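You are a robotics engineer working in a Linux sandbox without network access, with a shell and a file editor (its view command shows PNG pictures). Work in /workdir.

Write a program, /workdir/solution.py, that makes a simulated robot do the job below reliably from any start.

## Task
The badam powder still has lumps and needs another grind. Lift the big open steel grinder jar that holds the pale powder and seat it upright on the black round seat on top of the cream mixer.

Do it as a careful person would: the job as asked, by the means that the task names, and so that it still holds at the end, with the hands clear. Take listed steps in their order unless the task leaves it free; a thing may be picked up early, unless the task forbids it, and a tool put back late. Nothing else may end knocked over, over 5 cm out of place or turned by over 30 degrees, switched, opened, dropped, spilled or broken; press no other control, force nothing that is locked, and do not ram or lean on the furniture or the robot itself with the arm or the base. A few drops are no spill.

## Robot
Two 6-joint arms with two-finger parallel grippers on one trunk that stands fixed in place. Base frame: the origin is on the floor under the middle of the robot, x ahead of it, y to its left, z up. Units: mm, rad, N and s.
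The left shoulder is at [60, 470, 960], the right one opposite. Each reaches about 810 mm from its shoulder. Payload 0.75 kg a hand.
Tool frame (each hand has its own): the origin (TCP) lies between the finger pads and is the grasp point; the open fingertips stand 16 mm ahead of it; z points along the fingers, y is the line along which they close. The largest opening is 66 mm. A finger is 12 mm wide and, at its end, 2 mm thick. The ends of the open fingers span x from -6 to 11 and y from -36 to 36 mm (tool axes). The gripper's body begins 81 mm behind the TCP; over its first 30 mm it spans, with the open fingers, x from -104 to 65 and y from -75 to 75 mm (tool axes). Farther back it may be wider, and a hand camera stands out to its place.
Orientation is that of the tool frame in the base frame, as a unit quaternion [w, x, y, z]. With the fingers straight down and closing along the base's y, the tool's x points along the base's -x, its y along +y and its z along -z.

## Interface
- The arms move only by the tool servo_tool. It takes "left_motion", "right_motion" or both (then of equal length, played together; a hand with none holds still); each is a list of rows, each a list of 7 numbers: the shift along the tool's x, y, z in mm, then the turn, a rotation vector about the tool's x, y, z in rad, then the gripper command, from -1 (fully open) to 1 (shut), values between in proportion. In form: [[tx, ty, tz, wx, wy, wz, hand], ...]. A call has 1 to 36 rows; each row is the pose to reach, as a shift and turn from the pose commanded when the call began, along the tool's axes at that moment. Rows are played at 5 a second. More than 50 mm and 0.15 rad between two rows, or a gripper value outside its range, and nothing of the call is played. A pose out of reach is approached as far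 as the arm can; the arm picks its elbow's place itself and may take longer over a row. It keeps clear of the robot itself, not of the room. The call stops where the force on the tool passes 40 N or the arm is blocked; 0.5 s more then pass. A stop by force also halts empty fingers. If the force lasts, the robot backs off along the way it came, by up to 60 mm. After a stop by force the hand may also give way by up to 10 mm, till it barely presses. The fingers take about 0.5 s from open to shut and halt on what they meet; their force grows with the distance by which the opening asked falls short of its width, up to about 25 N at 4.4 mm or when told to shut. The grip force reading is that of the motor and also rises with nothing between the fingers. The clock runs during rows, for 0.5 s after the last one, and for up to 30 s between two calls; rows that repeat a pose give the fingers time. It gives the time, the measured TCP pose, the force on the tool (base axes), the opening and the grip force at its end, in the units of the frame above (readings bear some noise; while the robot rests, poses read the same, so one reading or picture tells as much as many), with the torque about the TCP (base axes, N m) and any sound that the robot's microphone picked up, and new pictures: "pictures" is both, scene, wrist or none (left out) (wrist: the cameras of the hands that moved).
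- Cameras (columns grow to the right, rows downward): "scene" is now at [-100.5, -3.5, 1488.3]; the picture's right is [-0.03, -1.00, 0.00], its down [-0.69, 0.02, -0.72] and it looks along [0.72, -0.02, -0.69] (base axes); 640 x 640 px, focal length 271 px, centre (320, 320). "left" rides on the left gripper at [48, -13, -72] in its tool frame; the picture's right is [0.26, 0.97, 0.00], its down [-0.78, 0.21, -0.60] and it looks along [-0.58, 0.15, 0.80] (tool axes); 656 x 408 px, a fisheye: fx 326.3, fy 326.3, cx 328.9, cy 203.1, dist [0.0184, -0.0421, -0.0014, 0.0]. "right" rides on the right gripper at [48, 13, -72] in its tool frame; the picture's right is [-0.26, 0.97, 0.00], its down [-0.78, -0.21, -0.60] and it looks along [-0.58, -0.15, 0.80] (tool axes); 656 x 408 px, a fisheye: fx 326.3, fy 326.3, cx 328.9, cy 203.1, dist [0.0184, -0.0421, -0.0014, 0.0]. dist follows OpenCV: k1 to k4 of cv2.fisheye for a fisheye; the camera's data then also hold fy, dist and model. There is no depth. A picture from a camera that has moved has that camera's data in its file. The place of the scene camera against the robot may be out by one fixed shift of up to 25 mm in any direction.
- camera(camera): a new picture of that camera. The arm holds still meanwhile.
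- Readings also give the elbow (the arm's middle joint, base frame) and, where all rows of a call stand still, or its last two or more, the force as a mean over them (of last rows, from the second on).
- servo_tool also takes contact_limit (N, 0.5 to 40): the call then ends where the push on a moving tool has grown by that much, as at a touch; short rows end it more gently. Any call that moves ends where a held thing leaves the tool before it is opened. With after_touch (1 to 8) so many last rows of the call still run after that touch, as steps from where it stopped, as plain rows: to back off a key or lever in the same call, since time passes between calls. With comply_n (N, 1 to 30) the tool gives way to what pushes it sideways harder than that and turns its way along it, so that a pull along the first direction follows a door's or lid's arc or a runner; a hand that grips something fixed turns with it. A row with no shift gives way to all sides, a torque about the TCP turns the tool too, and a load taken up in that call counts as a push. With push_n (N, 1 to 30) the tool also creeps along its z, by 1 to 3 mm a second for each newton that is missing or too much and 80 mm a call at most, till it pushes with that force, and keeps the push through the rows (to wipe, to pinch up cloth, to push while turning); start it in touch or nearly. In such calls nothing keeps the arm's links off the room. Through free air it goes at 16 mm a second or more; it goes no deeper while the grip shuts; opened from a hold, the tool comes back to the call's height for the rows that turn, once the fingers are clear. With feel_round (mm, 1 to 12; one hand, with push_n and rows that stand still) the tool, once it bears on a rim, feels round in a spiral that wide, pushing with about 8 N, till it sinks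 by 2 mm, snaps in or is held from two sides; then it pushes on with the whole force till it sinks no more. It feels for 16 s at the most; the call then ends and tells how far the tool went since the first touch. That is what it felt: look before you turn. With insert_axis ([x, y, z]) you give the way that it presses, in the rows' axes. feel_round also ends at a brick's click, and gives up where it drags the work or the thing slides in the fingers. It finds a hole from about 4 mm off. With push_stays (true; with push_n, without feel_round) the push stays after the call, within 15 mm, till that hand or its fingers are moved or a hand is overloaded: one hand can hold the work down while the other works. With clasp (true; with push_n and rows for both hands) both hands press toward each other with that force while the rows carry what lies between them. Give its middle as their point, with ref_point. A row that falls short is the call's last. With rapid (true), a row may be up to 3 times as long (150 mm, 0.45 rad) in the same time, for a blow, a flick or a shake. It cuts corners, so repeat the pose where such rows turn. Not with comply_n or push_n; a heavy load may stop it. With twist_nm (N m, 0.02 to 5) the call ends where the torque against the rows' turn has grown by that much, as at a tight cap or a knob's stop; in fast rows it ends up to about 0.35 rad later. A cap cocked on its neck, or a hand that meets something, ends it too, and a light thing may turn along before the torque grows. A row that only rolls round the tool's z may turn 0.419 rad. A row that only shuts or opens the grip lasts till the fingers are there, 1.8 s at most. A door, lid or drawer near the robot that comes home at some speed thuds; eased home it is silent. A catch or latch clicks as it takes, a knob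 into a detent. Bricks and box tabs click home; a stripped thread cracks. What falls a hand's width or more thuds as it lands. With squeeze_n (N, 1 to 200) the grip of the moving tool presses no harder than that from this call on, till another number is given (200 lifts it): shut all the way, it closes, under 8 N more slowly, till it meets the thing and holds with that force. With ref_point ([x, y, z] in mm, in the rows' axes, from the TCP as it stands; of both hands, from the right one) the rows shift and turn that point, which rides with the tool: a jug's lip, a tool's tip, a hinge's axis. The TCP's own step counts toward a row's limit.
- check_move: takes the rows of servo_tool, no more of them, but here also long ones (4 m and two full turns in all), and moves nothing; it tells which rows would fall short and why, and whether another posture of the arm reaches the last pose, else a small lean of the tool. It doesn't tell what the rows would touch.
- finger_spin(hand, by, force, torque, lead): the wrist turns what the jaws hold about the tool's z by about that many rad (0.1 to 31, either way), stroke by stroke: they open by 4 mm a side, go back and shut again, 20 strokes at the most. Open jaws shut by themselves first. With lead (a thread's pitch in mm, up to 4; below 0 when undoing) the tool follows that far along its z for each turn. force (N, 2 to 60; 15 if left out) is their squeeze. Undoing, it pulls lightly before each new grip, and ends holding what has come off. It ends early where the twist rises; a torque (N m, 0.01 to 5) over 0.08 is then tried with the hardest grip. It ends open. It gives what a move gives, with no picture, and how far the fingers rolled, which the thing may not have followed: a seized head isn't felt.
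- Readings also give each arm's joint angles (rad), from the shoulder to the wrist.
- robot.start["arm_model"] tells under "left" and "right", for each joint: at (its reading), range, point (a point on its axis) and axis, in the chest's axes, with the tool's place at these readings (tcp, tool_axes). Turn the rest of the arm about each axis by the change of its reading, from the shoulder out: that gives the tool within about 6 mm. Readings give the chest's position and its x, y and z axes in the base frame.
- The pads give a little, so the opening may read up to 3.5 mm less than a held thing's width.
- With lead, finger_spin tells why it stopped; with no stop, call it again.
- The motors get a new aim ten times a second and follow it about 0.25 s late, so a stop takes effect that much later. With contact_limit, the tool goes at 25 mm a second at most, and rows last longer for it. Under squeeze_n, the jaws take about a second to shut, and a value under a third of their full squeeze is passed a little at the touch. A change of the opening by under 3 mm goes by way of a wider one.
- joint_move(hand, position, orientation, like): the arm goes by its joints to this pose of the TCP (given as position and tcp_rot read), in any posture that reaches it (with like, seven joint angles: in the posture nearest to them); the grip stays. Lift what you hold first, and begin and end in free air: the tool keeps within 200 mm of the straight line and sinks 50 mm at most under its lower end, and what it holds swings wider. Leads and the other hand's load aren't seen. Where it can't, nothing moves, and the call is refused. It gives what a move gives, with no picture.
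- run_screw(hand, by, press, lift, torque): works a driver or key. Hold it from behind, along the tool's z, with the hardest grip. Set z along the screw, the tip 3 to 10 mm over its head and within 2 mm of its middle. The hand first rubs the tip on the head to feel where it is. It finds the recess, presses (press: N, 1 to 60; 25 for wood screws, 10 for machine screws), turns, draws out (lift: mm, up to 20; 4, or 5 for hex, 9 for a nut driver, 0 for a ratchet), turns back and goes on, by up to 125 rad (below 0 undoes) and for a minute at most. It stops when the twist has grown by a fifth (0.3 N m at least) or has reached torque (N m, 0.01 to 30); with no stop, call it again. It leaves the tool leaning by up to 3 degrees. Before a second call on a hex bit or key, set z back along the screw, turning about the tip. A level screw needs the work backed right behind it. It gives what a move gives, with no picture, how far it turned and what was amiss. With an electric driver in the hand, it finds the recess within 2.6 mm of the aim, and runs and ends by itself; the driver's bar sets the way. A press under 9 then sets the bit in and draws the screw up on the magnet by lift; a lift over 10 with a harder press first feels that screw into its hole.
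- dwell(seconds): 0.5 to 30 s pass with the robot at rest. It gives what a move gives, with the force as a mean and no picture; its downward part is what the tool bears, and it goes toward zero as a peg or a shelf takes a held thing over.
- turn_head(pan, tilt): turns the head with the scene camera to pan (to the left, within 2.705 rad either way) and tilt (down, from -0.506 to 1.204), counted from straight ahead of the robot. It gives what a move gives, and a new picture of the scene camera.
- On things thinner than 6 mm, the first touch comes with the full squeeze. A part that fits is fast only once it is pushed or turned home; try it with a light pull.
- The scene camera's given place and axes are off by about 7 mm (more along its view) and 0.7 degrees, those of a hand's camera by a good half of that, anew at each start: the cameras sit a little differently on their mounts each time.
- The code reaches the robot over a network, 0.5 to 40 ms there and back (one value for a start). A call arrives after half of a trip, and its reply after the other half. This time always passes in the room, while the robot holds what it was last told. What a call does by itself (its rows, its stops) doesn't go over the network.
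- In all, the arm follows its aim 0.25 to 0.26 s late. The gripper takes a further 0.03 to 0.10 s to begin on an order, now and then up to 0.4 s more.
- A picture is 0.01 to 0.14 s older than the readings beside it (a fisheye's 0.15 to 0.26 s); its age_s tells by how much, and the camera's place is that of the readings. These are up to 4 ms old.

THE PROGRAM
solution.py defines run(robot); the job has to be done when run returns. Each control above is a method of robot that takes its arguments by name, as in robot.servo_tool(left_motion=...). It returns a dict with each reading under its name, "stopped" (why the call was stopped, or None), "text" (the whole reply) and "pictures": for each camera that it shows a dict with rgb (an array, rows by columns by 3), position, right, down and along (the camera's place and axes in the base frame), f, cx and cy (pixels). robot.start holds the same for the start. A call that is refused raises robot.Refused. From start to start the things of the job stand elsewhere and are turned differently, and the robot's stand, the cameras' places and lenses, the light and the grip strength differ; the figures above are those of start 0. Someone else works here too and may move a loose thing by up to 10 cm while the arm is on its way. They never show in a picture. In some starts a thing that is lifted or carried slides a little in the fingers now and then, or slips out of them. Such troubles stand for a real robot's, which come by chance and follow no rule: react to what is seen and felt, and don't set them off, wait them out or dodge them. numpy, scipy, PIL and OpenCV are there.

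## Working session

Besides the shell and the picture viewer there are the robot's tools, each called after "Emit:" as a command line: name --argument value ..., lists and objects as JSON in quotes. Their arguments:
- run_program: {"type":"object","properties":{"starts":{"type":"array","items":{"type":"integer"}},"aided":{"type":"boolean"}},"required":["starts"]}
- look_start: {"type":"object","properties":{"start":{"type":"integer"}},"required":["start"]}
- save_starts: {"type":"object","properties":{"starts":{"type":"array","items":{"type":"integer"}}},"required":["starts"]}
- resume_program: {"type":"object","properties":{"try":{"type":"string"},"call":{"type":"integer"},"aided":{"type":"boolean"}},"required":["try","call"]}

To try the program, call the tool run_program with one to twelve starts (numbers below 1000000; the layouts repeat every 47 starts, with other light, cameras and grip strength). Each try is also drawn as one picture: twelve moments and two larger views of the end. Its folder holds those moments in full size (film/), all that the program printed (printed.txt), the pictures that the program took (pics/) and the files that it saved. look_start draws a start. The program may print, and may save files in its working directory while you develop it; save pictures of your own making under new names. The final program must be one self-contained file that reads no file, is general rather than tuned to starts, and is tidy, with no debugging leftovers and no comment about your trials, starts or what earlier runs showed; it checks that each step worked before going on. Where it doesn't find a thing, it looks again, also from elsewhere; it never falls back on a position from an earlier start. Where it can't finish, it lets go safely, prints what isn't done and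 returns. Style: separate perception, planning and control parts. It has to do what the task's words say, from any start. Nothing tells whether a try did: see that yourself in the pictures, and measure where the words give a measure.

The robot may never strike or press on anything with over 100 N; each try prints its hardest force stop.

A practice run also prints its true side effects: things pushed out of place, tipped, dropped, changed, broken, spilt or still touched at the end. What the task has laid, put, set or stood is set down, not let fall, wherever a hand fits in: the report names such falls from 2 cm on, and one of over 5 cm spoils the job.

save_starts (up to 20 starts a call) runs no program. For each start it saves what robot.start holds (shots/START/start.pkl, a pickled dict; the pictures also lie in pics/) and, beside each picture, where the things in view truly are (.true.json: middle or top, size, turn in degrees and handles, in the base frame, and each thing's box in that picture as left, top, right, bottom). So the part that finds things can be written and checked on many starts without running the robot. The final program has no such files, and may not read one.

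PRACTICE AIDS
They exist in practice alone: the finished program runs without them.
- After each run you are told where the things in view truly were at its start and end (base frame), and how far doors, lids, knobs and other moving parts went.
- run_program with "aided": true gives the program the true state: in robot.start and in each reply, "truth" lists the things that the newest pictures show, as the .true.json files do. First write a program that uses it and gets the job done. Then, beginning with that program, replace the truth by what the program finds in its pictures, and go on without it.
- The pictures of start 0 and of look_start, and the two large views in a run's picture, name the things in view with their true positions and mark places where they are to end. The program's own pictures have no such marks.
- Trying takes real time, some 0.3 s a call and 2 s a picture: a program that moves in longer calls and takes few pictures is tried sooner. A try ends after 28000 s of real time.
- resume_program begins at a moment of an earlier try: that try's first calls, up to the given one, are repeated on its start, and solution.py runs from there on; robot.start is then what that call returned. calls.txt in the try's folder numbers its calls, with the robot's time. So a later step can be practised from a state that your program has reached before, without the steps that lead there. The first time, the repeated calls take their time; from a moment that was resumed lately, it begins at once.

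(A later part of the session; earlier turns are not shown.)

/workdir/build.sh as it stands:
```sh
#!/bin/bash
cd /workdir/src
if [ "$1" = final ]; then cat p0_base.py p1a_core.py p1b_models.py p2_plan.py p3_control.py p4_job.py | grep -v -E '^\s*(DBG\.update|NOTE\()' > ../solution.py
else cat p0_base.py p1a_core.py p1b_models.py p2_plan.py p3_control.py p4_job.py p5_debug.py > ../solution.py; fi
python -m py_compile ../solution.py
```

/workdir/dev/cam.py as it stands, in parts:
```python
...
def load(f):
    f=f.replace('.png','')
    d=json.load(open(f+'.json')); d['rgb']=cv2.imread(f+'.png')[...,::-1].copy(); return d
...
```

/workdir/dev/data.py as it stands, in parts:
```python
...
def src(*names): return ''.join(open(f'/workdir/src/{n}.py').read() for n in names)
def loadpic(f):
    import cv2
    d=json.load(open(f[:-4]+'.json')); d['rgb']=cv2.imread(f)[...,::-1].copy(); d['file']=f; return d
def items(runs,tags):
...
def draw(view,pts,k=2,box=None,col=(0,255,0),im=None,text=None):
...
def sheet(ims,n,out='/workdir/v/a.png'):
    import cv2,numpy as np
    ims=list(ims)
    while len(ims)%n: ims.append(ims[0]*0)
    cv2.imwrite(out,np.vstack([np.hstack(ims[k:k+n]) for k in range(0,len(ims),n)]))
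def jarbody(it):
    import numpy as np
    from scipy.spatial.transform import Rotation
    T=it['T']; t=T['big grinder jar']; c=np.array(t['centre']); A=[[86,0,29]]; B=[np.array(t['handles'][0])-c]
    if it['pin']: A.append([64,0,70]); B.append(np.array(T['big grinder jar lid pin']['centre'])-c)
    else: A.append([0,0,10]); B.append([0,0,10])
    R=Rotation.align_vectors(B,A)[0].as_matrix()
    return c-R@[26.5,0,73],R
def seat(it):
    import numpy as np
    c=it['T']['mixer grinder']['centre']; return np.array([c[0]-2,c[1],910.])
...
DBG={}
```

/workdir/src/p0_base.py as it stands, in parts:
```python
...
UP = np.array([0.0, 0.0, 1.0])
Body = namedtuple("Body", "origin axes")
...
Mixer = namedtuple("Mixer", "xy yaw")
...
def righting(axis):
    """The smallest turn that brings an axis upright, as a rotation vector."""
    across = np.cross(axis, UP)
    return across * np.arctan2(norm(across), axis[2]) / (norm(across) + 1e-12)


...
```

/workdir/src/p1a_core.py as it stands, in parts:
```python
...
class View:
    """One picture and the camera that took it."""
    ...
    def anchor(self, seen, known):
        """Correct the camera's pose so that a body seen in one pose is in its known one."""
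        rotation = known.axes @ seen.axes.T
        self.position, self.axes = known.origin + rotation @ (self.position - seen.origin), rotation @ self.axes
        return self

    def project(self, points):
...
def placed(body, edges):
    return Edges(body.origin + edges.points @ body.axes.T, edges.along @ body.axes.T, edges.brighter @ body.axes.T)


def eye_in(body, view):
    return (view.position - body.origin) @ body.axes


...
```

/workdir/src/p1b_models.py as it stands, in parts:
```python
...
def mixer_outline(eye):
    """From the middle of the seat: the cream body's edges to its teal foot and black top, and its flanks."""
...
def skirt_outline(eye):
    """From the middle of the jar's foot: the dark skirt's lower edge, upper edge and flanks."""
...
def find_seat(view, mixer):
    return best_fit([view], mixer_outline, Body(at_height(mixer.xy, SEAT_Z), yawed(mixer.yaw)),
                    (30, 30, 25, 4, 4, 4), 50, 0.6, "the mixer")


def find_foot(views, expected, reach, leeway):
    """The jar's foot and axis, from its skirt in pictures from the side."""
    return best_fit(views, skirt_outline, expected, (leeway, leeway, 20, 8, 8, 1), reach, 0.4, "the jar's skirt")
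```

```bash
cd /workdir; cat > dev/pin.py <<'E'
import json,glob,numpy as np
for f in sorted(glob.glob('runs/*/log.json')):
    L=json.load(open(f))
    if not L or 'T' not in L[-1]: continue
    T=L[-1]['T']
    j=T.get('big grinder jar'); p=T.get('mixer seat pin'); s=T.get('mixer jar seat')
    if j and p and s and abs(j['centre'][2]-983)<4:
        a=np.radians(j['yaw']); c=np.array(j['centre'][:2])-26.5*np.array([np.cos(a),np.sin(a)])
        print(f,j['yaw'],j['tilt'],j['centre'][2],(c-np.array(s.get('top',s.get('centre'))[:2])).round(1),p)
print(T)
E
python dev/pin.py; cat runs/026_start6/full.txt | tail -22 | cut -c1-200
```

```text
runs/015_start18/log.json -140.0 0 983.0 [-0.7  0. ] {'name': 'mixer seat pin', 'centre': [512.0, 220.0, 907.0], 'moves': 'slides', 'axis': [0.0, 0.0, -1.0], 'now': 3.0, 'shut_open': [0.0, 3.0]}
runs/015_start4/log.json -147.0 0 983.0 [2.2 0.4] {'name': 'mixer seat pin', 'centre': [512.0, 220.0, 907.0], 'moves': 'slides', 'axis': [0.0, 0.0, -1.0], 'now': 3.0, 'shut_open': [0.0, 3.0]}
runs/016_start1/log.json 129.0 0 983.0 [-0.3 -0.6] {'name': 'mixer seat pin', 'centre': [512.0, 270.0, 907.0], 'moves': 'slides', 'axis': [0.0, 0.0, -1.0], 'now': 3.0, 'shut_open': [0.0, 3.0]}
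runs/016_start17/log.json 15.0 0 983.0 [-1.6  1.1] {'name': 'mixer seat pin', 'centre': [462.0, 220.0, 910.0], 'moves': 'slides', 'axis': [0.0, 0.0, -1.0], 'now': -0.0, 'shut_open': [0.0, 3.0]}
runs/016_start2/log.json -103.0 0 983.0 [-2.  -0.2] {'name': 'mixer seat pin', 'centre': [462.0, 270.0, 910.0], 'moves': 'slides', 'axis': [0.0, 0.0, -1.0], 'now': -0.0, 'shut_open': [0.0, 3.0]}
runs/016_start8/log.json -125.0 0 983.0 [-1.8 -0.3] {'name': 'mixer seat pin', 'centre': [462.0, 270.0, 907.0], 'moves': 'slides', 'axis': [0.0, 0.0, -1.0], 'now': 3.0, 'shut_open': [0.0, 3.0]}
runs/016_start9/log.json 91.0 0 983.0 [-0.5  0.5] {'name': 'mixer seat pin', 'centre': [462.0, 270.0, 910.0], 'moves': 'slides', 'axis': [0.0, 0.0, -1.0], 'now': -0.0, 'shut_open': [0.0, 3.0]}
runs/025_start17/log.json 47.0 0 983.0 [ 0.9 -1.4] {'name': 'mixer seat pin', 'centre': [462.0, 220.0, 910.0], 'moves': 'slides', 'axis': [0.0, 0.0, -1.0], 'now': -0.0, 'shut_open': [0.0, 3.0]}
runs/025_start2/log.json -95.0 0 983.0 [ 0.3 -0.6] {'name': 'mixer seat pin', 'centre': [462.0, 270.0, 910.0], 'moves': 'slides', 'axis': [0.0, 0.0, -1.0], 'now': -0.0, 'shut_open': [0.0, 3.0]}
runs/026_start0/log.json -37.0 1 984.0 [3.8 1.9] {'name': 'mixer seat pin', 'centre': [512.0, 220.0, 909.0], 'moves': 'slides', 'axis': [0.0, 0.0, -1.0], 'now': 1.0, 'shut_open': [0.0, 3.0]}
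runs/026_start1/log.json -169.0 0 983.0 [ 0.  -1.9] {'name': 'mixer seat pin', 'centre': [512.0, 270.0, 907.0], 'moves': 'slides', 'axis': [0.0, 0.0, -1.0], 'now': 3.0, 'shut_open': [0.0, 3.0]}
runs/026_start14/log.json 127.0 0 983.0 [-0.1  1.8] {'name': 'mixer seat pin', 'centre': [512.0, 220.0, 910.0], 'moves': 'slides', 'axis': [0.0, 0.0, -1.0], 'now': -0.0, 'shut_open': [0.0, 3.0]}
runs/026_start3/log.json -129.0 0 983.0 [1.7 0.6] {'name': 'mixer seat pin', 'centre': [462.0, 220.0, 907.0], 'moves': 'slides', 'axis': [0.0, 0.0, -1.0], 'now': 3.0, 'shut_open': [0.0, 3.0]}
runs/026_start6/log.json 87.0 0 983.0 [1.6 0.5] {'name': 'mixer seat pin', 'centre': [512.0, 270.0, 910.0], 'moves': 'slides', 'axis': [0.0, 0.0, -1.0], 'now': -0.0, 'shut_open': [0.0, 3.0]}
runs/026_start8/log.json -105.0 0 983.0 [-1.1 -1.4] {'name': 'mixer seat pin', 'centre': [462.0, 270.0, 910.0], 'moves': 'slides', 'axis': [0.0, 0.0, -1.0], 'now': -0.0, 'shut_open': [0.0, 3.0]}
{'big grinder jar': {'name': 'big grinder jar', 'centre': [522.0, 243.0, 983.0], 'size': [193.0, 140.0, 146.0], 'yaw': -105.0, 'tilt': 0, 'foot_top_z': [910.0, 1056.0], 'handles': [[500.0, 160.0, 1012.0]]}, 'mixer jar seat': {'name': 'mixer jar seat', 'top': [530.0, 270.0, 910.0], 'size': [148.0, 148.0], 'yaw': 90.0}, 'storage jar lid': {'name': 'storage jar lid', 'centre': [360.0, -670.0, 879.0], 'size': [82.0, 81.0, 15.0], 'yaw': 95.0, 'tilt': 0, 'foot_top_z': [871.0, 886.0]}, 'spice pot lid': {'name': 'spice pot lid', 'centre': [355.0, -560.0, 844.0], 'size': [50.0, 50.0, 15.0], 'yaw': 90.0, 'tilt': 0, 'foot_top_z': [836.0, 851.0]}, 'storage jar': {'name': 'storage jar', 'centre': [360.0, -670.0, 821.0], 'size': [90.0, 90.0, 123.0], 'yaw': 95.0, 'tilt': 0, 'foot_top_z': [760.0, 883.0]}, 'spice pot': {'name': 'spice pot',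 'centre': [355.0, -560.0, 804.0], 'size': [56.0, 56.0, 88.0], 'yaw': 90.0, 'tilt': 0, 'foot_top_z': [760.0, 848.0]}, 'mixer motor coupler': {'name': 'mixer motor coupler', 'centre': [530.0, 270.0, 932.0], 'moves': 'turns', 'axis': [0.0, 0.0, 1.0], 'pivot': [530.0, 270.0, 932.0], 'now': 127.9, 'shut_open': [0.0, 360.0]}, 'pistachio bowl': {'name': 'pistachio bowl', 'centre': [510.0, -670.0, 777.0], 'size': [84.0, 82.0, 35.0], 'yaw': 90.0, 'tilt': 0, 'foot_top_z': [760.0, 795.0]}, 'cardamom bowl': {'name': 'cardamom bowl', 'centre': [475.0, -565.0, 774.0], 'size': [68.0, 66.0, 29.0], 'yaw': 90.0, 'tilt': 0, 'foot_top_z': [760.0, 789.0]}, 'husk bowl': {'name': 'husk bowl', 'centre': [515.0, -775.0, 774.0], 'size': [80.0, 78.0, 29.0], 'yaw': 90.0, 'tilt': 0, 'foot_top_z': [760.0, 789.0]}, 'steel milk jug': {'name': 'steel milk jug', 'centre': [366.0, -391.0, 828.0], 'size': [149.0, 101.0, 136.0], 'yaw': -120.0, 'tilt': 0, 'foot_top_z': [760.0, 896.0], 'handles': [[400.0, -332.0, 838.0]]}, 'almond bowl': {'name': 'almond bowl', 'centre': [585.0, -570.0, 783.0], 'size': [110.0, 107.0, 46.0], 'yaw': 90.0, 'tilt': 0, 'foot_top_z': [760.0, 806.0]}, 'mixer grinder': {'name': 'mixer grinder', 'centre': [532.0, 270.0, 847.0], 'size': [190.0, 194.0, 173.0], 'yaw': 90.0, 'tilt': 0, 'foot_top_z': [760.0, 933.0]}, 'steel mixing bowl': {'name': 'steel mixing bowl', 'centre': [505.0, -900.0, 798.0], 'size': [190.0, 185.0, 76.0], 'yaw': 90.0, 'tilt': 0, 'foot_top_z': [760.0, 836.0]}, 'mixer grinder cord': {'name': 'mixer grinder cord', 'centre': [451.0, 518.0, 784.0], 'corners': [[426.0, 300.0, 782.0], [426.0, 300.0, 782.0], [504.0, 649.0, 821.0], [500.0, 647.0, 900.0]], 'top_z': 900.0}, 'flour sieve': {'name': 'flour sieve', 'centre': [365.0, -235.0, 784.0], 'size': [151.0, 149.0, 47.0],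 'yaw': 90.0, 'tilt': 0, 'foot_top_z': [760.0, 807.0]}, 'mixer grinder plug': {'name': 'mixer grinder plug', 'centre': [500.0, 658.0, 930.0], 'size': [36.0, 40.0, 43.0], 'yaw': 0.0, 'tilt': 90, 'foot_top_z': [910.0, 950.0]}, 'mixer seat pin': {'name': 'mixer seat pin', 'centre': [462.0, 270.0, 910.0], 'moves': 'slides', 'axis': [0.0, 0.0, -1.0], 'now': -0.0, 'shut_open': [0.0, 3.0]}, 'big grinder jar lid': {'name': 'big grinder jar lid', 'centre': [779.0, 146.0, 780.0], 'size': [170.0, 136.0, 40.0], 'yaw': 110.0, 'tilt': 0, 'foot_top_z': [760.0, 800.0], 'handles': [[785.0, 130.0, 789.0]]}, 'steel tumbler': {'name': 'steel tumbler', 'centre': [900.0, -200.0, 811.0], 'size': [76.0, 74.0, 101.0], 'yaw': 90.0, 'tilt': 0, 'foot_top_z': [760.0, 861.0]}, 'big grinder jar lid pin': {'name': 'big grinder jar lid pin', 'centre': [504.0, 182.0, 1053.0], 'moves': 'slides', 'axis': [0.0, 0.0, -1.0], 'now': -0.0, 'shut_open': [0.0, 3.0]}, 'mixer speed dial': {'name': 'mixer speed dial', 'centre': [638.0, 256.0, 832.0], 'handles': [[645.0, 256.0, 832.0]], 'moves': 'turns', 'axis': [-1.0, 0.0, 0.0], 'pivot': [629.0, 256.0, 832.0], 'now': 0.0, 'shut_open': [0.0, 120.0]}, 'dial': {'name': 'dial', 'centre': [780.0, 325.0, 808.0], 'moves': 'turns', 'axis': [0.0, 0.0, -1.0], 'pivot': [780.0, 325.0, 799.0], 'now': 0.0, 'shut_open': [0.0, 355.0]}, 'kitchen timer': {'name': 'kitchen timer', 'centre': [780.0, 325.0, 777.0], 'size': [62.0, 62.0, 34.0], 'yaw': 80.0, 'tilt': 0, 'foot_top_z': [760.0, 794.0]}, 'small grinder jar lid': {'name': 'small grinder jar lid', 'centre': [730.0, 494.0, 884.0], 'size': [145.0, 111.0, 40.0], 'yaw': 125.0, 'tilt': 0, 'foot_top_z': [864.0, 904.0], 'handles': [[740.0, 480.0, 893.0]]}, 'small grinder jar': {'name': 'small grinder jar', 'centre': [728.0, 498.0, 815.0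], 'size': [182.0, 140.0, 110.0], 'yaw': 125.0, 'tilt': 0, 'foot_top_z': [760.0, 870.0], 'handles': [[681.0, 564.0, 837.0]]}, 'socket switch': {'name': 'socket switch', 'centre': [600.0, 660.0, 930.0], 'moves': 'turns', 'axis': [-1.0, 0.0, 0.0], 'pivot': [600.0, 660.0, 930.0], 'now': 9.0, 'shut_open': [-9.0, 9.0]}}
    15 l t34 [327.8 167.1 913.7] F [  1.   0. -11.] w 4.0  | T [391.7 176.5 785. ] yaw 74 tilt 2 
16 t34 jar Body([399.5 171.1 785.8] tilt [3.3 1.4]) Body([389.3 164.2 787.4] tilt [-0.  -0.5]) 15.5 {'met': 0.79} | T [391.7 176.5 785. ] yaw 74 tilt 2
    17 l t39 [ 321.9  151.5 1093.3] F [ 2. -3. -8.] w 4.0  | T [381.8 161.8 959. ] yaw 72 tilt 2 
18 t39 jar Body([385.  152.3 966. ] tilt [-3.7 -1. ]) Body([388.4 164.4 962.8] tilt [-0.2 -0.9]) 19.0 {'met': 1.01} | T [381.8 161.8 959. ] yaw 72 tilt 2
    19 r t43 [ 290.4 -349.3 1106.7] F [ 1.  0. -1.] w 66.0  | T [381.8 161.8 959. ] yaw 72 tilt 2 
    20 l t47 [ 511.5  256.4 1091.1] F [ -7.   3. -13.] w 4.0  | T [570.7 271.6 956. ] yaw 85 tilt 3 
    21 r t52 [323.8 156.4 962.4] F [ 1.  1. -2.] w 66.0  | T [570.7 271.6 957. ] yaw 85 tilt 3 
    23 r t55 [434.7  22.9 964.5] F [4. 6. 0.] w 66.0  | T [570.7 271.6 957. ] yaw 85 tilt 3 
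24 t55 jar Body([571.9 257.  959.6] tilt [2.3 0.3]) Body([576.  263.6 966.7] tilt [-0.1 -0.4]) 11.4 {'met': 0.84} | T [570.7 271.6 957. ] yaw 85 tilt 3
    25 l t58 [ 521.8  253.8 1073.5] F [ 2. -1. -9.] w 4.0  | T [580.2 272.6 939. ] yaw 86 tilt 1 
    26 l t60 [ 522.4  253.3 1076.6] F [ 4. -1. -9.] w 4.0  | T [580.7 270.6 943. ] yaw 85 tilt 1 
27 t60 jar Body([583.4 261.4 942.2] tilt [ 0.7 -0.6]) Body([582.6 259.9 944.1] tilt [0.2 0. ]) 10.2 {'met': 0.95} | T [580.7 270.6 943. ] yaw 85 tilt 1
    28 l t64 [ 522.3  250.9 1044. ] F [17. -5.  2.] w 4.4  | T [581.6 270.5 910. ] yaw 87 tilt 0 
29 t64 jar Body([583.6 260.  909.4] tilt [ 0.5 -0.1]) Body([585.7 260.7 910.6] tilt [0.3 0.7]) 9.8 {'met': 0.99} | T [581.6 270.5 910. ] yaw 87 tilt 0
    30 l t67 [ 521.8  250.3 1043.9] F [3. 0. 0.] w 4.4  | T [581.6 270.5 911. ] yaw 87 tilt 0 
    31 l t69 [ 521.9  250.7 1043.8] F [ 5. -2.  3.] w 65.6  | T [581.6 270.5 910. ] yaw 87 tilt 0 
    32 l t71 [ 502.5  266.5 1104.7] F [-4.  2. -7.] w 65.6  | T [581.6 270.5 910. ] yaw 87 tilt 0 
    33 l t74 [ 293.1  348.5 1110.6] F [ 9. -6.  9.] w 65.6  | T [581.6 270.5 910. ] yaw 87 tilt 0 
    35 r t78 [322.4 154.4 966.6] F [1. 2. 0.] w 66.0  | T [581.6 270.5 910. ] yaw 87 tilt 0 
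36 t78 final Body([582.8 259.6 910. ] tilt [-0.2 -0.1]) Body([582.1 259.9 910. ] tilt [0. 0.]) {'met': 0.92} | T [581.6 270.5 910. ] yaw 87 tilt 0
    37 r t83 [ 289.3 -349.  1107. ] F [-0.  1. -2.] w 66.0  | T [581.6 270.5 910. ] yaw 87 tilt 0 
37 t83 end  {} | T [581.6 270.5 910. ] yaw 87 tilt 0
```

View /workdir/runs/026_start0/film.png

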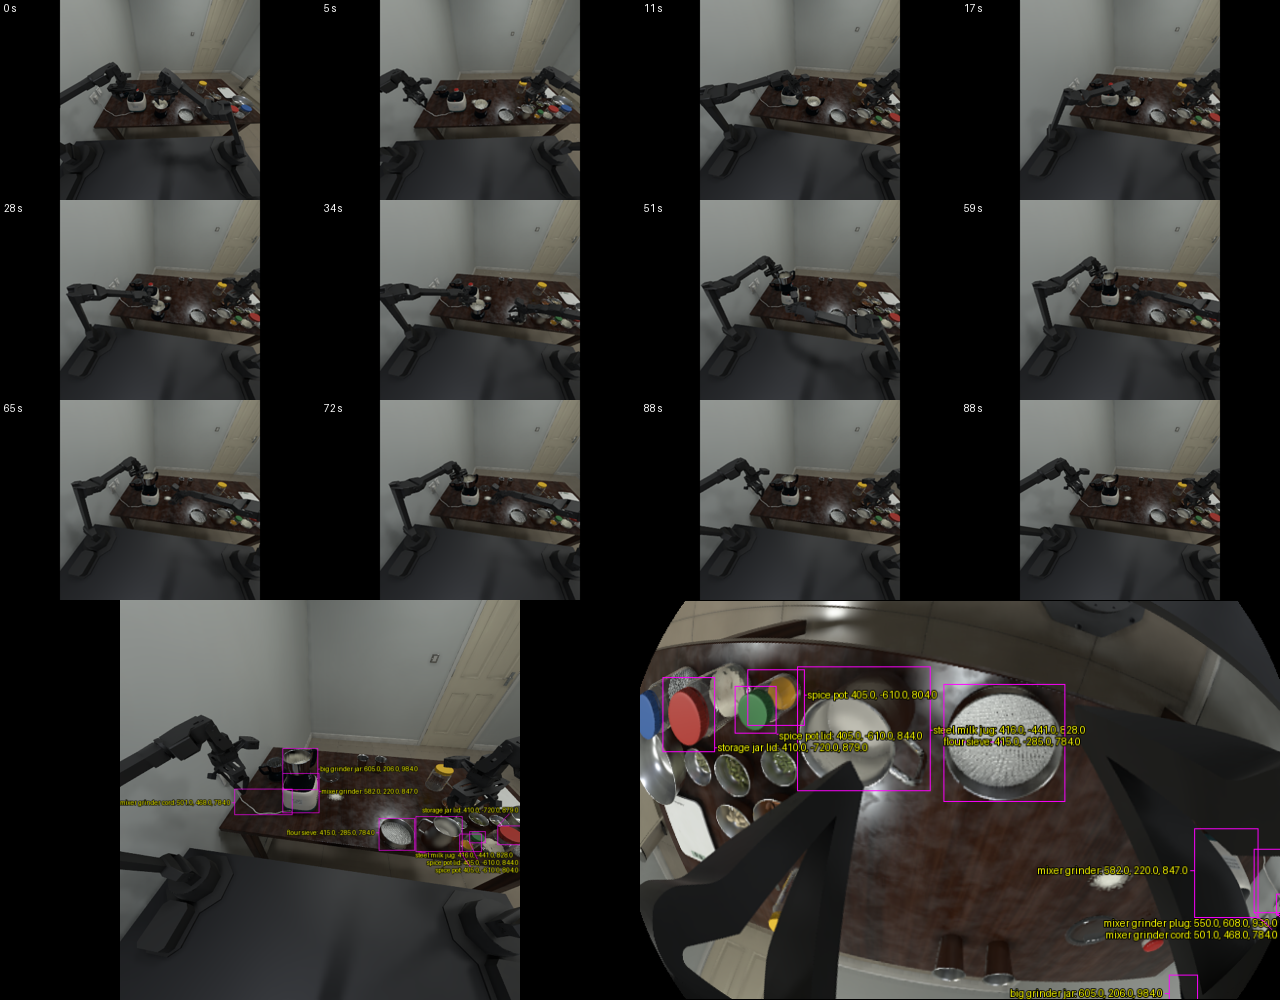

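```bash
cd /workdir; cat dev/data.py; cat src/build.sh; sed -n 1,60p dev/c12.py
```

```text
import glob,json,os,pickle,time
def src(*names): return ''.join(open(f'/workdir/src/{n}.py').read() for n in names)
def loadpic(f):
    import cv2
    d=json.load(open(f[:-4]+'.json')); d['rgb']=cv2.imread(f)[...,::-1].copy(); d['file']=f; return d
def items(runs,tags):
    out=[]
    for r in sorted(sum([glob.glob(f'/workdir/runs/{x}*') for x in runs],[])):
        if not os.path.exists(r+'/log.json'): continue
        L=json.load(open(r+'/log.json')); fs=sorted(glob.glob(r+'/pics/*.png'))[3:]
        for l,f in zip(L,fs):
            assert l['camera'] in f
            if any(l['tag'].startswith(t) for t in tags): out.append(dict(dict(pin=False,fresh=True),**l,file=f,run=os.path.basename(r)))
    return out
def draw(view,pts,k=2,box=None,col=(0,255,0),im=None,text=None):
    import cv2,numpy as np
    H,W=view.grey.shape; box=box or (0,0,W,H)
    if im is None:
        im=(view.rgb[...,::-1]*255*(0.75+0.25*view.usable[...,None])).astype(np.uint8)[box[1]:box[3],box[0]:box[2]]
        im=cv2.resize(im,None,fx=k,fy=k,interpolation=cv2.INTER_CUBIC)
    for p in pts:
        if np.isfinite(p).all() and abs(p).max()<3000: cv2.circle(im,(int((p[0]-box[0]+.5)*k),int((p[1]-box[1]+.5)*k)),1,col,-1)
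    if text: cv2.putText(im,text,(3,14),0,.5,(0,255,255),1)
    return im
def sheet(ims,n,out='/workdir/v/a.png'):
    import cv2,numpy as np
    ims=list(ims)
    while len(ims)%n: ims.append(ims[0]*0)
    cv2.imwrite(out,np.vstack([np.hstack(ims[k:k+n]) for k in range(0,len(ims),n)]))
def jarbody(it):
    import numpy as np
    from scipy.spatial.transform import Rotation
    T=it['T']; t=T['big grinder jar']; c=np.array(t['centre']); A=[[86,0,29]]; B=[np.array(t['handles'][0])-c]
    if it['pin']: A.append([64,0,70]); B.append(np.array(T['big grinder jar lid pin']['centre'])-c)
    else: A.append([0,0,10]); B.append([0,0,10])
    R=Rotation.align_vectors(B,A)[0].as_matrix()
    return c-R@[26.5,0,73],R
def seat(it):
    import numpy as np
    c=it['T']['mixer grinder']['centre']; return np.array([c[0]-2,c[1],910.])
def shots(cam='scene'):
    out=[]
    for n in range(20):
        f=f'/workdir/shots/{n}/pics/000_{cam}.png'; T=json.load(open(f[:-4]+'.true.json'))
        T=T['things'] if isinstance(T,dict) and 'things' in T else T
        out.append(dict(file=f,run=f'shot{n}',tag='start',camera=cam,T={t['name']:t for t in T},pin=False,fresh=True))
    return out
DBG={}
from data import *
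exec(src('p0_base','p1a_core','p1b_models','p2_plan'))
np.set_printoptions(precision=1,suppress=True,linewidth=200)
ims=[]
for it in items(['016_start17','016_start8','016_start9'],['hover22','end']):
    if it['camera']!='right' or not it['fresh']: continue
    v=View(loadpic(it['file']),'right'); o,R=jarbody(it); s=seat(it); m=Mixer(s[:2],0.)
    v.anchor(find_seat(v,m),Body(s,np.eye(3))); 
    if it['tag']=='end': R=np.eye(3); o=np.array(it['T']['big grinder jar']['centre'])-26.5*heading(it['T']['big grinder jar']['yaw'])-73*UP
    J=Body(o,R); J,met=fit_body([v],skirt_outline,J,J,(.5,.5,.5,3,3,1),(3,2,2))
    px,n=v.trace(placed(J,skirt_outline(eye_in(J,v)))); miss,st=v.find_edges(px,n,5); c=v.project(o+35*UP).astype(int); box=(c[0]-80,c[1]-62,c[0]+80,c[1]+62)
    im=draw(v,px,k=4,box=box,text=it['run']+it['tag']+' %.2f'%met); ims.append(draw(v,(px+miss[:,None]*n)[st>.04],k=4,box=box,col=(0,0,255),im=im))
sheet(ims,3)cat: src/build.sh: No such file or directory
```

```bash
cd /workdir; cat build.sh; cat > dev/c13.py <<'E'
from data import *
exec(src('p0_base','p1a_core','p1b_models','p2_plan'))
np.set_printoptions(precision=1,suppress=True,linewidth=200)
ims=[]; its=items(['025','026'],['standing','jar']); rng=np.random.default_rng(0)
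for i,it in enumerate(its):
    if not any(its[max(i-k,0)]['tag']=='standing' for k in (0,1,2)): continue
    v=View(loadpic(it['file']),'right'); o,R=jarbody(it); s=seat(it); m=Mixer(s[:2]+rng.normal(0,6,2),0.)
    try:
        v.anchor(find_seat(v,m),Body(s,np.eye(3))); mm=DBG['met']
        E=Body(o+rng.normal(0,[6,6,3]),np.eye(3))
        J=find_foot([v],E,40,10.)
        print(it['run'],it['tag'],o,J.origin-o,'tilt',np.degrees(righting(J.axes[:,2])-righting(R[:,2]))[:2],'%.2f %.2f'%(mm,DBG['met']))
    except Trouble as t: print(it['run'],it['tag'],t,DBG); continue
    px=np.vstack([v.project(placed(J,skirt_outline(eye_in(J,v))).points),v.project(s+mixer_outline(v.position-s).points)])
    if len(ims)<9: ims.append(draw(v,px,k=1,text=it['run']+it['tag']))
sheet(ims,3)
E
cd dev; python c13.py
```

```text
#!/bin/bash
cd /workdir/src
if [ "$1" = final ]; then cat p0_base.py p1a_core.py p1b_models.py p2_plan.py p3_control.py p4_job.py | grep -v -E '^\s*(DBG\.update|NOTE\()' > ../solution.py
else cat p0_base.py p1a_core.py p1b_models.py p2_plan.py p3_control.py p4_job.py p5_debug.py > ../solution.py; fi
python -m py_compile ../solution.py
025_start17 standing the mixer is not seen where it should be {'met': np.float64(0.5903614457831325)}
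025_start17 jar the mixer is not seen where it should be {'met': np.float64(0.532608695652174)}
025_start17 jar [351.1  82.7 954.9] [ 0.7 -1.5  0.4] tilt [1.7 0.7] 0.93 0.94
025_start2 standing [343.  111.7 760. ] [12.2  1.3 -6.5] tilt [ 3.6 -0.3] 0.70 0.78
025_start2 jar the mixer is not seen where it should be {'met': np.float64(0.5402298850574713)}
025_start2 jar [344.9 116.7 960.7] [-0.3  1.4  0.5] tilt [-0.5 -1.3] 0.93 0.94
026_start0 standing [395.1 108.  760. ] [-6.   1.4 -5.8] tilt [ 3.8 -4.1] 0.60 0.79
026_start0 jar the mixer is not seen where it should be {'met': np.float64(0.4691358024691358)}
026_start0 jar [397.1 111.7 960.7] [-4.6 -2.3  0.9] tilt [ 0.8 -2.2] 0.95 0.88
026_start1 standing [384.9 146.  760.1] [ 3.2 11.  -6.1] tilt [-0.   1.2] 0.65 0.80
026_start1 jar the mixer is not seen where it should be {'met': np.float64(0.5897435897435898)}
026_start1 jar [399.6 156.2 957. ] [ 3.1  8.9 -0.1] tilt [-2.2  1.9] 1.01 0.95
026_start14 standing [385.2 122.9 760.1] [ 3.7  2.7 -3.3] tilt [0.5 2.5] 0.69 0.78
026_start14 jar the mixer is not seen where it should be {'met': np.float64(0.5180722891566265)}
026_start14 jar [384.8 121.8 963.4] [1.2 2.9 0.1] tilt [-1.5  1.4] 0.95 0.96
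026_start3 standing [336.1 105.3 760. ] [-2.6  4.6 -4.2] tilt [ 0.4 -2.1] 0.63 0.69
026_start3 jar the mixer is not seen where it should be {'met': np.float64(0.5121951219512195)}
026_start3 jar [340.1 113.2 959.1] [-2.2  1.9  1.8] tilt [-2.6 -0.8] 0.91 0.91
026_start6 standing [385.5 171.  760. ] [ 5.8 -0.7 -8.3] tilt [ 4.3 -0.6] 0.74 0.85
026_start6 jar the mixer is not seen where it should be {'met': np.float64(0.5955056179775281)}
026_start6 jar [379.  164.5 958.5] [ 3.5 -1.9  0.7] tilt [0.  1.7] 0.96 1.01
026_start8 standing [352.8 133.3 760.2] [0.2 0.7 0.3] tilt [-1.7 -4.6] 0.66 0.55
026_start8 jar the mixer is not seen where it should be {'met': np.float64(0.5555555555555556)}
026_start8 jar [350.7 148.6 956. ] [ 2.8  7.3 -0.3] tilt [-1.1 -1.4] 0.94 0.84
```

```bash
cd /workdir; sed -n 25,50p runs/026_start3/full.txt | cut -c1-200; cat > dev/c14.py <<'E'
from data import *
exec(src('p0_base','p1a_core','p1b_models','p2_plan'))
ims=[]
for it in items(['026_start3','026_start0'],['jar','final','?']):
    if it['camera']!='right': continue
    o,R=jarbody(it)
    if o[2]<900 or o[0]<480: continue
    v=View(loadpic(it['file']),'right'); s=seat(it); v.anchor(find_seat(v,Mixer(s[:2],0.)),Body(s,np.eye(3)))
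    c=v.project(s+25*UP).astype(int); box=(c[0]-80,c[1]-55,c[0]+80,c[1]+45)
    v.rgb=np.clip(v.rgb*1.8,0,1)
    ims.append(draw(v,[],k=3,box=box,text=it['run']+' %d z%.0f'%(it['call'],o[2])))
sheet(ims[:15],3)
E
cd dev; python c14.py
```

```text
24 t54 jar Body([510.3 255.4 955.9] tilt [3.5 0.9]) Body([522.5 232.8 964.9] tilt [-0.7 -0.1]) 20.6 {'met': 0.7} | T [511.8 253.  957. ] yaw -124 tilt 3
    25 l t59 [ 506.1  280.1 1065.4] F [ 0. -0. -8.] w 4.3  | T [530.2 223.7 939. ] yaw -125 tilt 1 
    26 l t61 [ 505.8  278.  1069.9] F [ 6. -2. -6.] w 4.3  | T [530.8 221.  945. ] yaw -124 tilt 0 
27 t61 jar Body([528.5 228.8 945.8] tilt [-0.3  0.1]) Body([529.  228.5 946.9] tilt [0.2 0.2]) 20.1 {'met': 0.94} | T [530.8 221.  945. ] yaw -124 tilt 0
    28 l t65 [ 510.2  281.1 1059.5] F [10. -2. 14.] w 4.3  | T [534.3 220.9 936. ] yaw -128 tilt 3 
29 t65 jar Body([534.2 226.1 936.9] tilt [1.9 1.2]) Body([541.6 228.4 938.1] tilt [1.6 3.9]) 20.0 {'met': 0.76} | T [534.3 220.9 936. ] yaw -128 tilt 3
    30 l t68 [ 507.2  281.1 1092.2] F [-13.   8. -20.] w 4.3  | T [529.7 222.6 965. ] yaw -129 tilt 0 
    31 r t71 [268.4 123.7 964.9] F [1. 8. 2.] w 66.1  | T [530.7 222.6 966. ] yaw -129 tilt 0 
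    33 r t74 [379.   -7.5 962.1] F [ 1.  4. -1.] w 66.1  | T [530.7 222.6 967. ] yaw -129 tilt 0 
34 t74 jar Body([526.9 227.5 967. ] tilt [1.  0.5]) Body([528.7 229.1 970. ] tilt [0.1 0.1]) 16.1 {'met': 0.63} | T [530.7 222.6 967. ] yaw -129 tilt 0
    35 l t78 [ 510.6  278.7 1072.8] F [  1.   0. -11.] w 4.6  | T [533.7 220.6 944. ] yaw -129 tilt 1 
36 t78 jar Body([530.4 230.2 944.8] tilt [-1.1 -0.6]) Body([529.1 228.  944.7] tilt [-0.1  0.1]) 17.3 {'met': 0.92} | T [533.7 220.6 944. ] yaw -129 tilt 1
    37 l t82 [ 508.1  279.7 1037.5] F [ 8. -5. -1.] w 4.6  | T [531.7 220.6 911. ] yaw -129 tilt 1 
38 t82 jar Body([529.5 227.4 911.3] tilt [0.4 0.6]) Body([529.5 228.  910.4] tilt [0.1 0.5]) 17.9 {'met': 0.94} | T [531.7 220.6 911. ] yaw -129 tilt 1
    39 l t85 [ 508.   280.2 1037.5] F [-6.  3. -4.] w 4.6  | T [531.7 220.6 911. ] yaw -129 tilt 1 
    40 l t88 [ 507.6  280.1 1037.4] F [ 0. -0. -1.] w 66.1  | T [531.7 220.6 910. ] yaw -129 tilt 0 
    41 l t90 [ 483.4  279.3 1103.3] F [-12.   6. -11.] w 66.1  | T [531.7 220.6 910. ] yaw -129 tilt 0 
    42 l t93 [ 290.9  348.1 1110.5] F [ 2. -2.  1.] w 66.1  | T [531.7 220.6 910. ] yaw -129 tilt 0 
    44 r t97 [268.  121.8 963.8] F [0. 3. 1.] w 66.1  | T [531.7 220.6 910. ] yaw -129 tilt 0 
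45 t97 final Body([528.5 227.5 909.7] tilt [ 1.  -0.5]) Body([528.3 229.4 910. ] tilt [0. 0.]) {'met': 0.85} | T [531.7 220.6 910. ] yaw -129 tilt 0
    46 r t102 [ 289.4 -349.9 1108.4] F [ 1.  0. -2.] w 66.1  | T [531.7 220.6 910. ] yaw -129 tilt 0 
46 t102 end  {} | T [531.7 220.6 910. ] yaw -129 tilt 0
```

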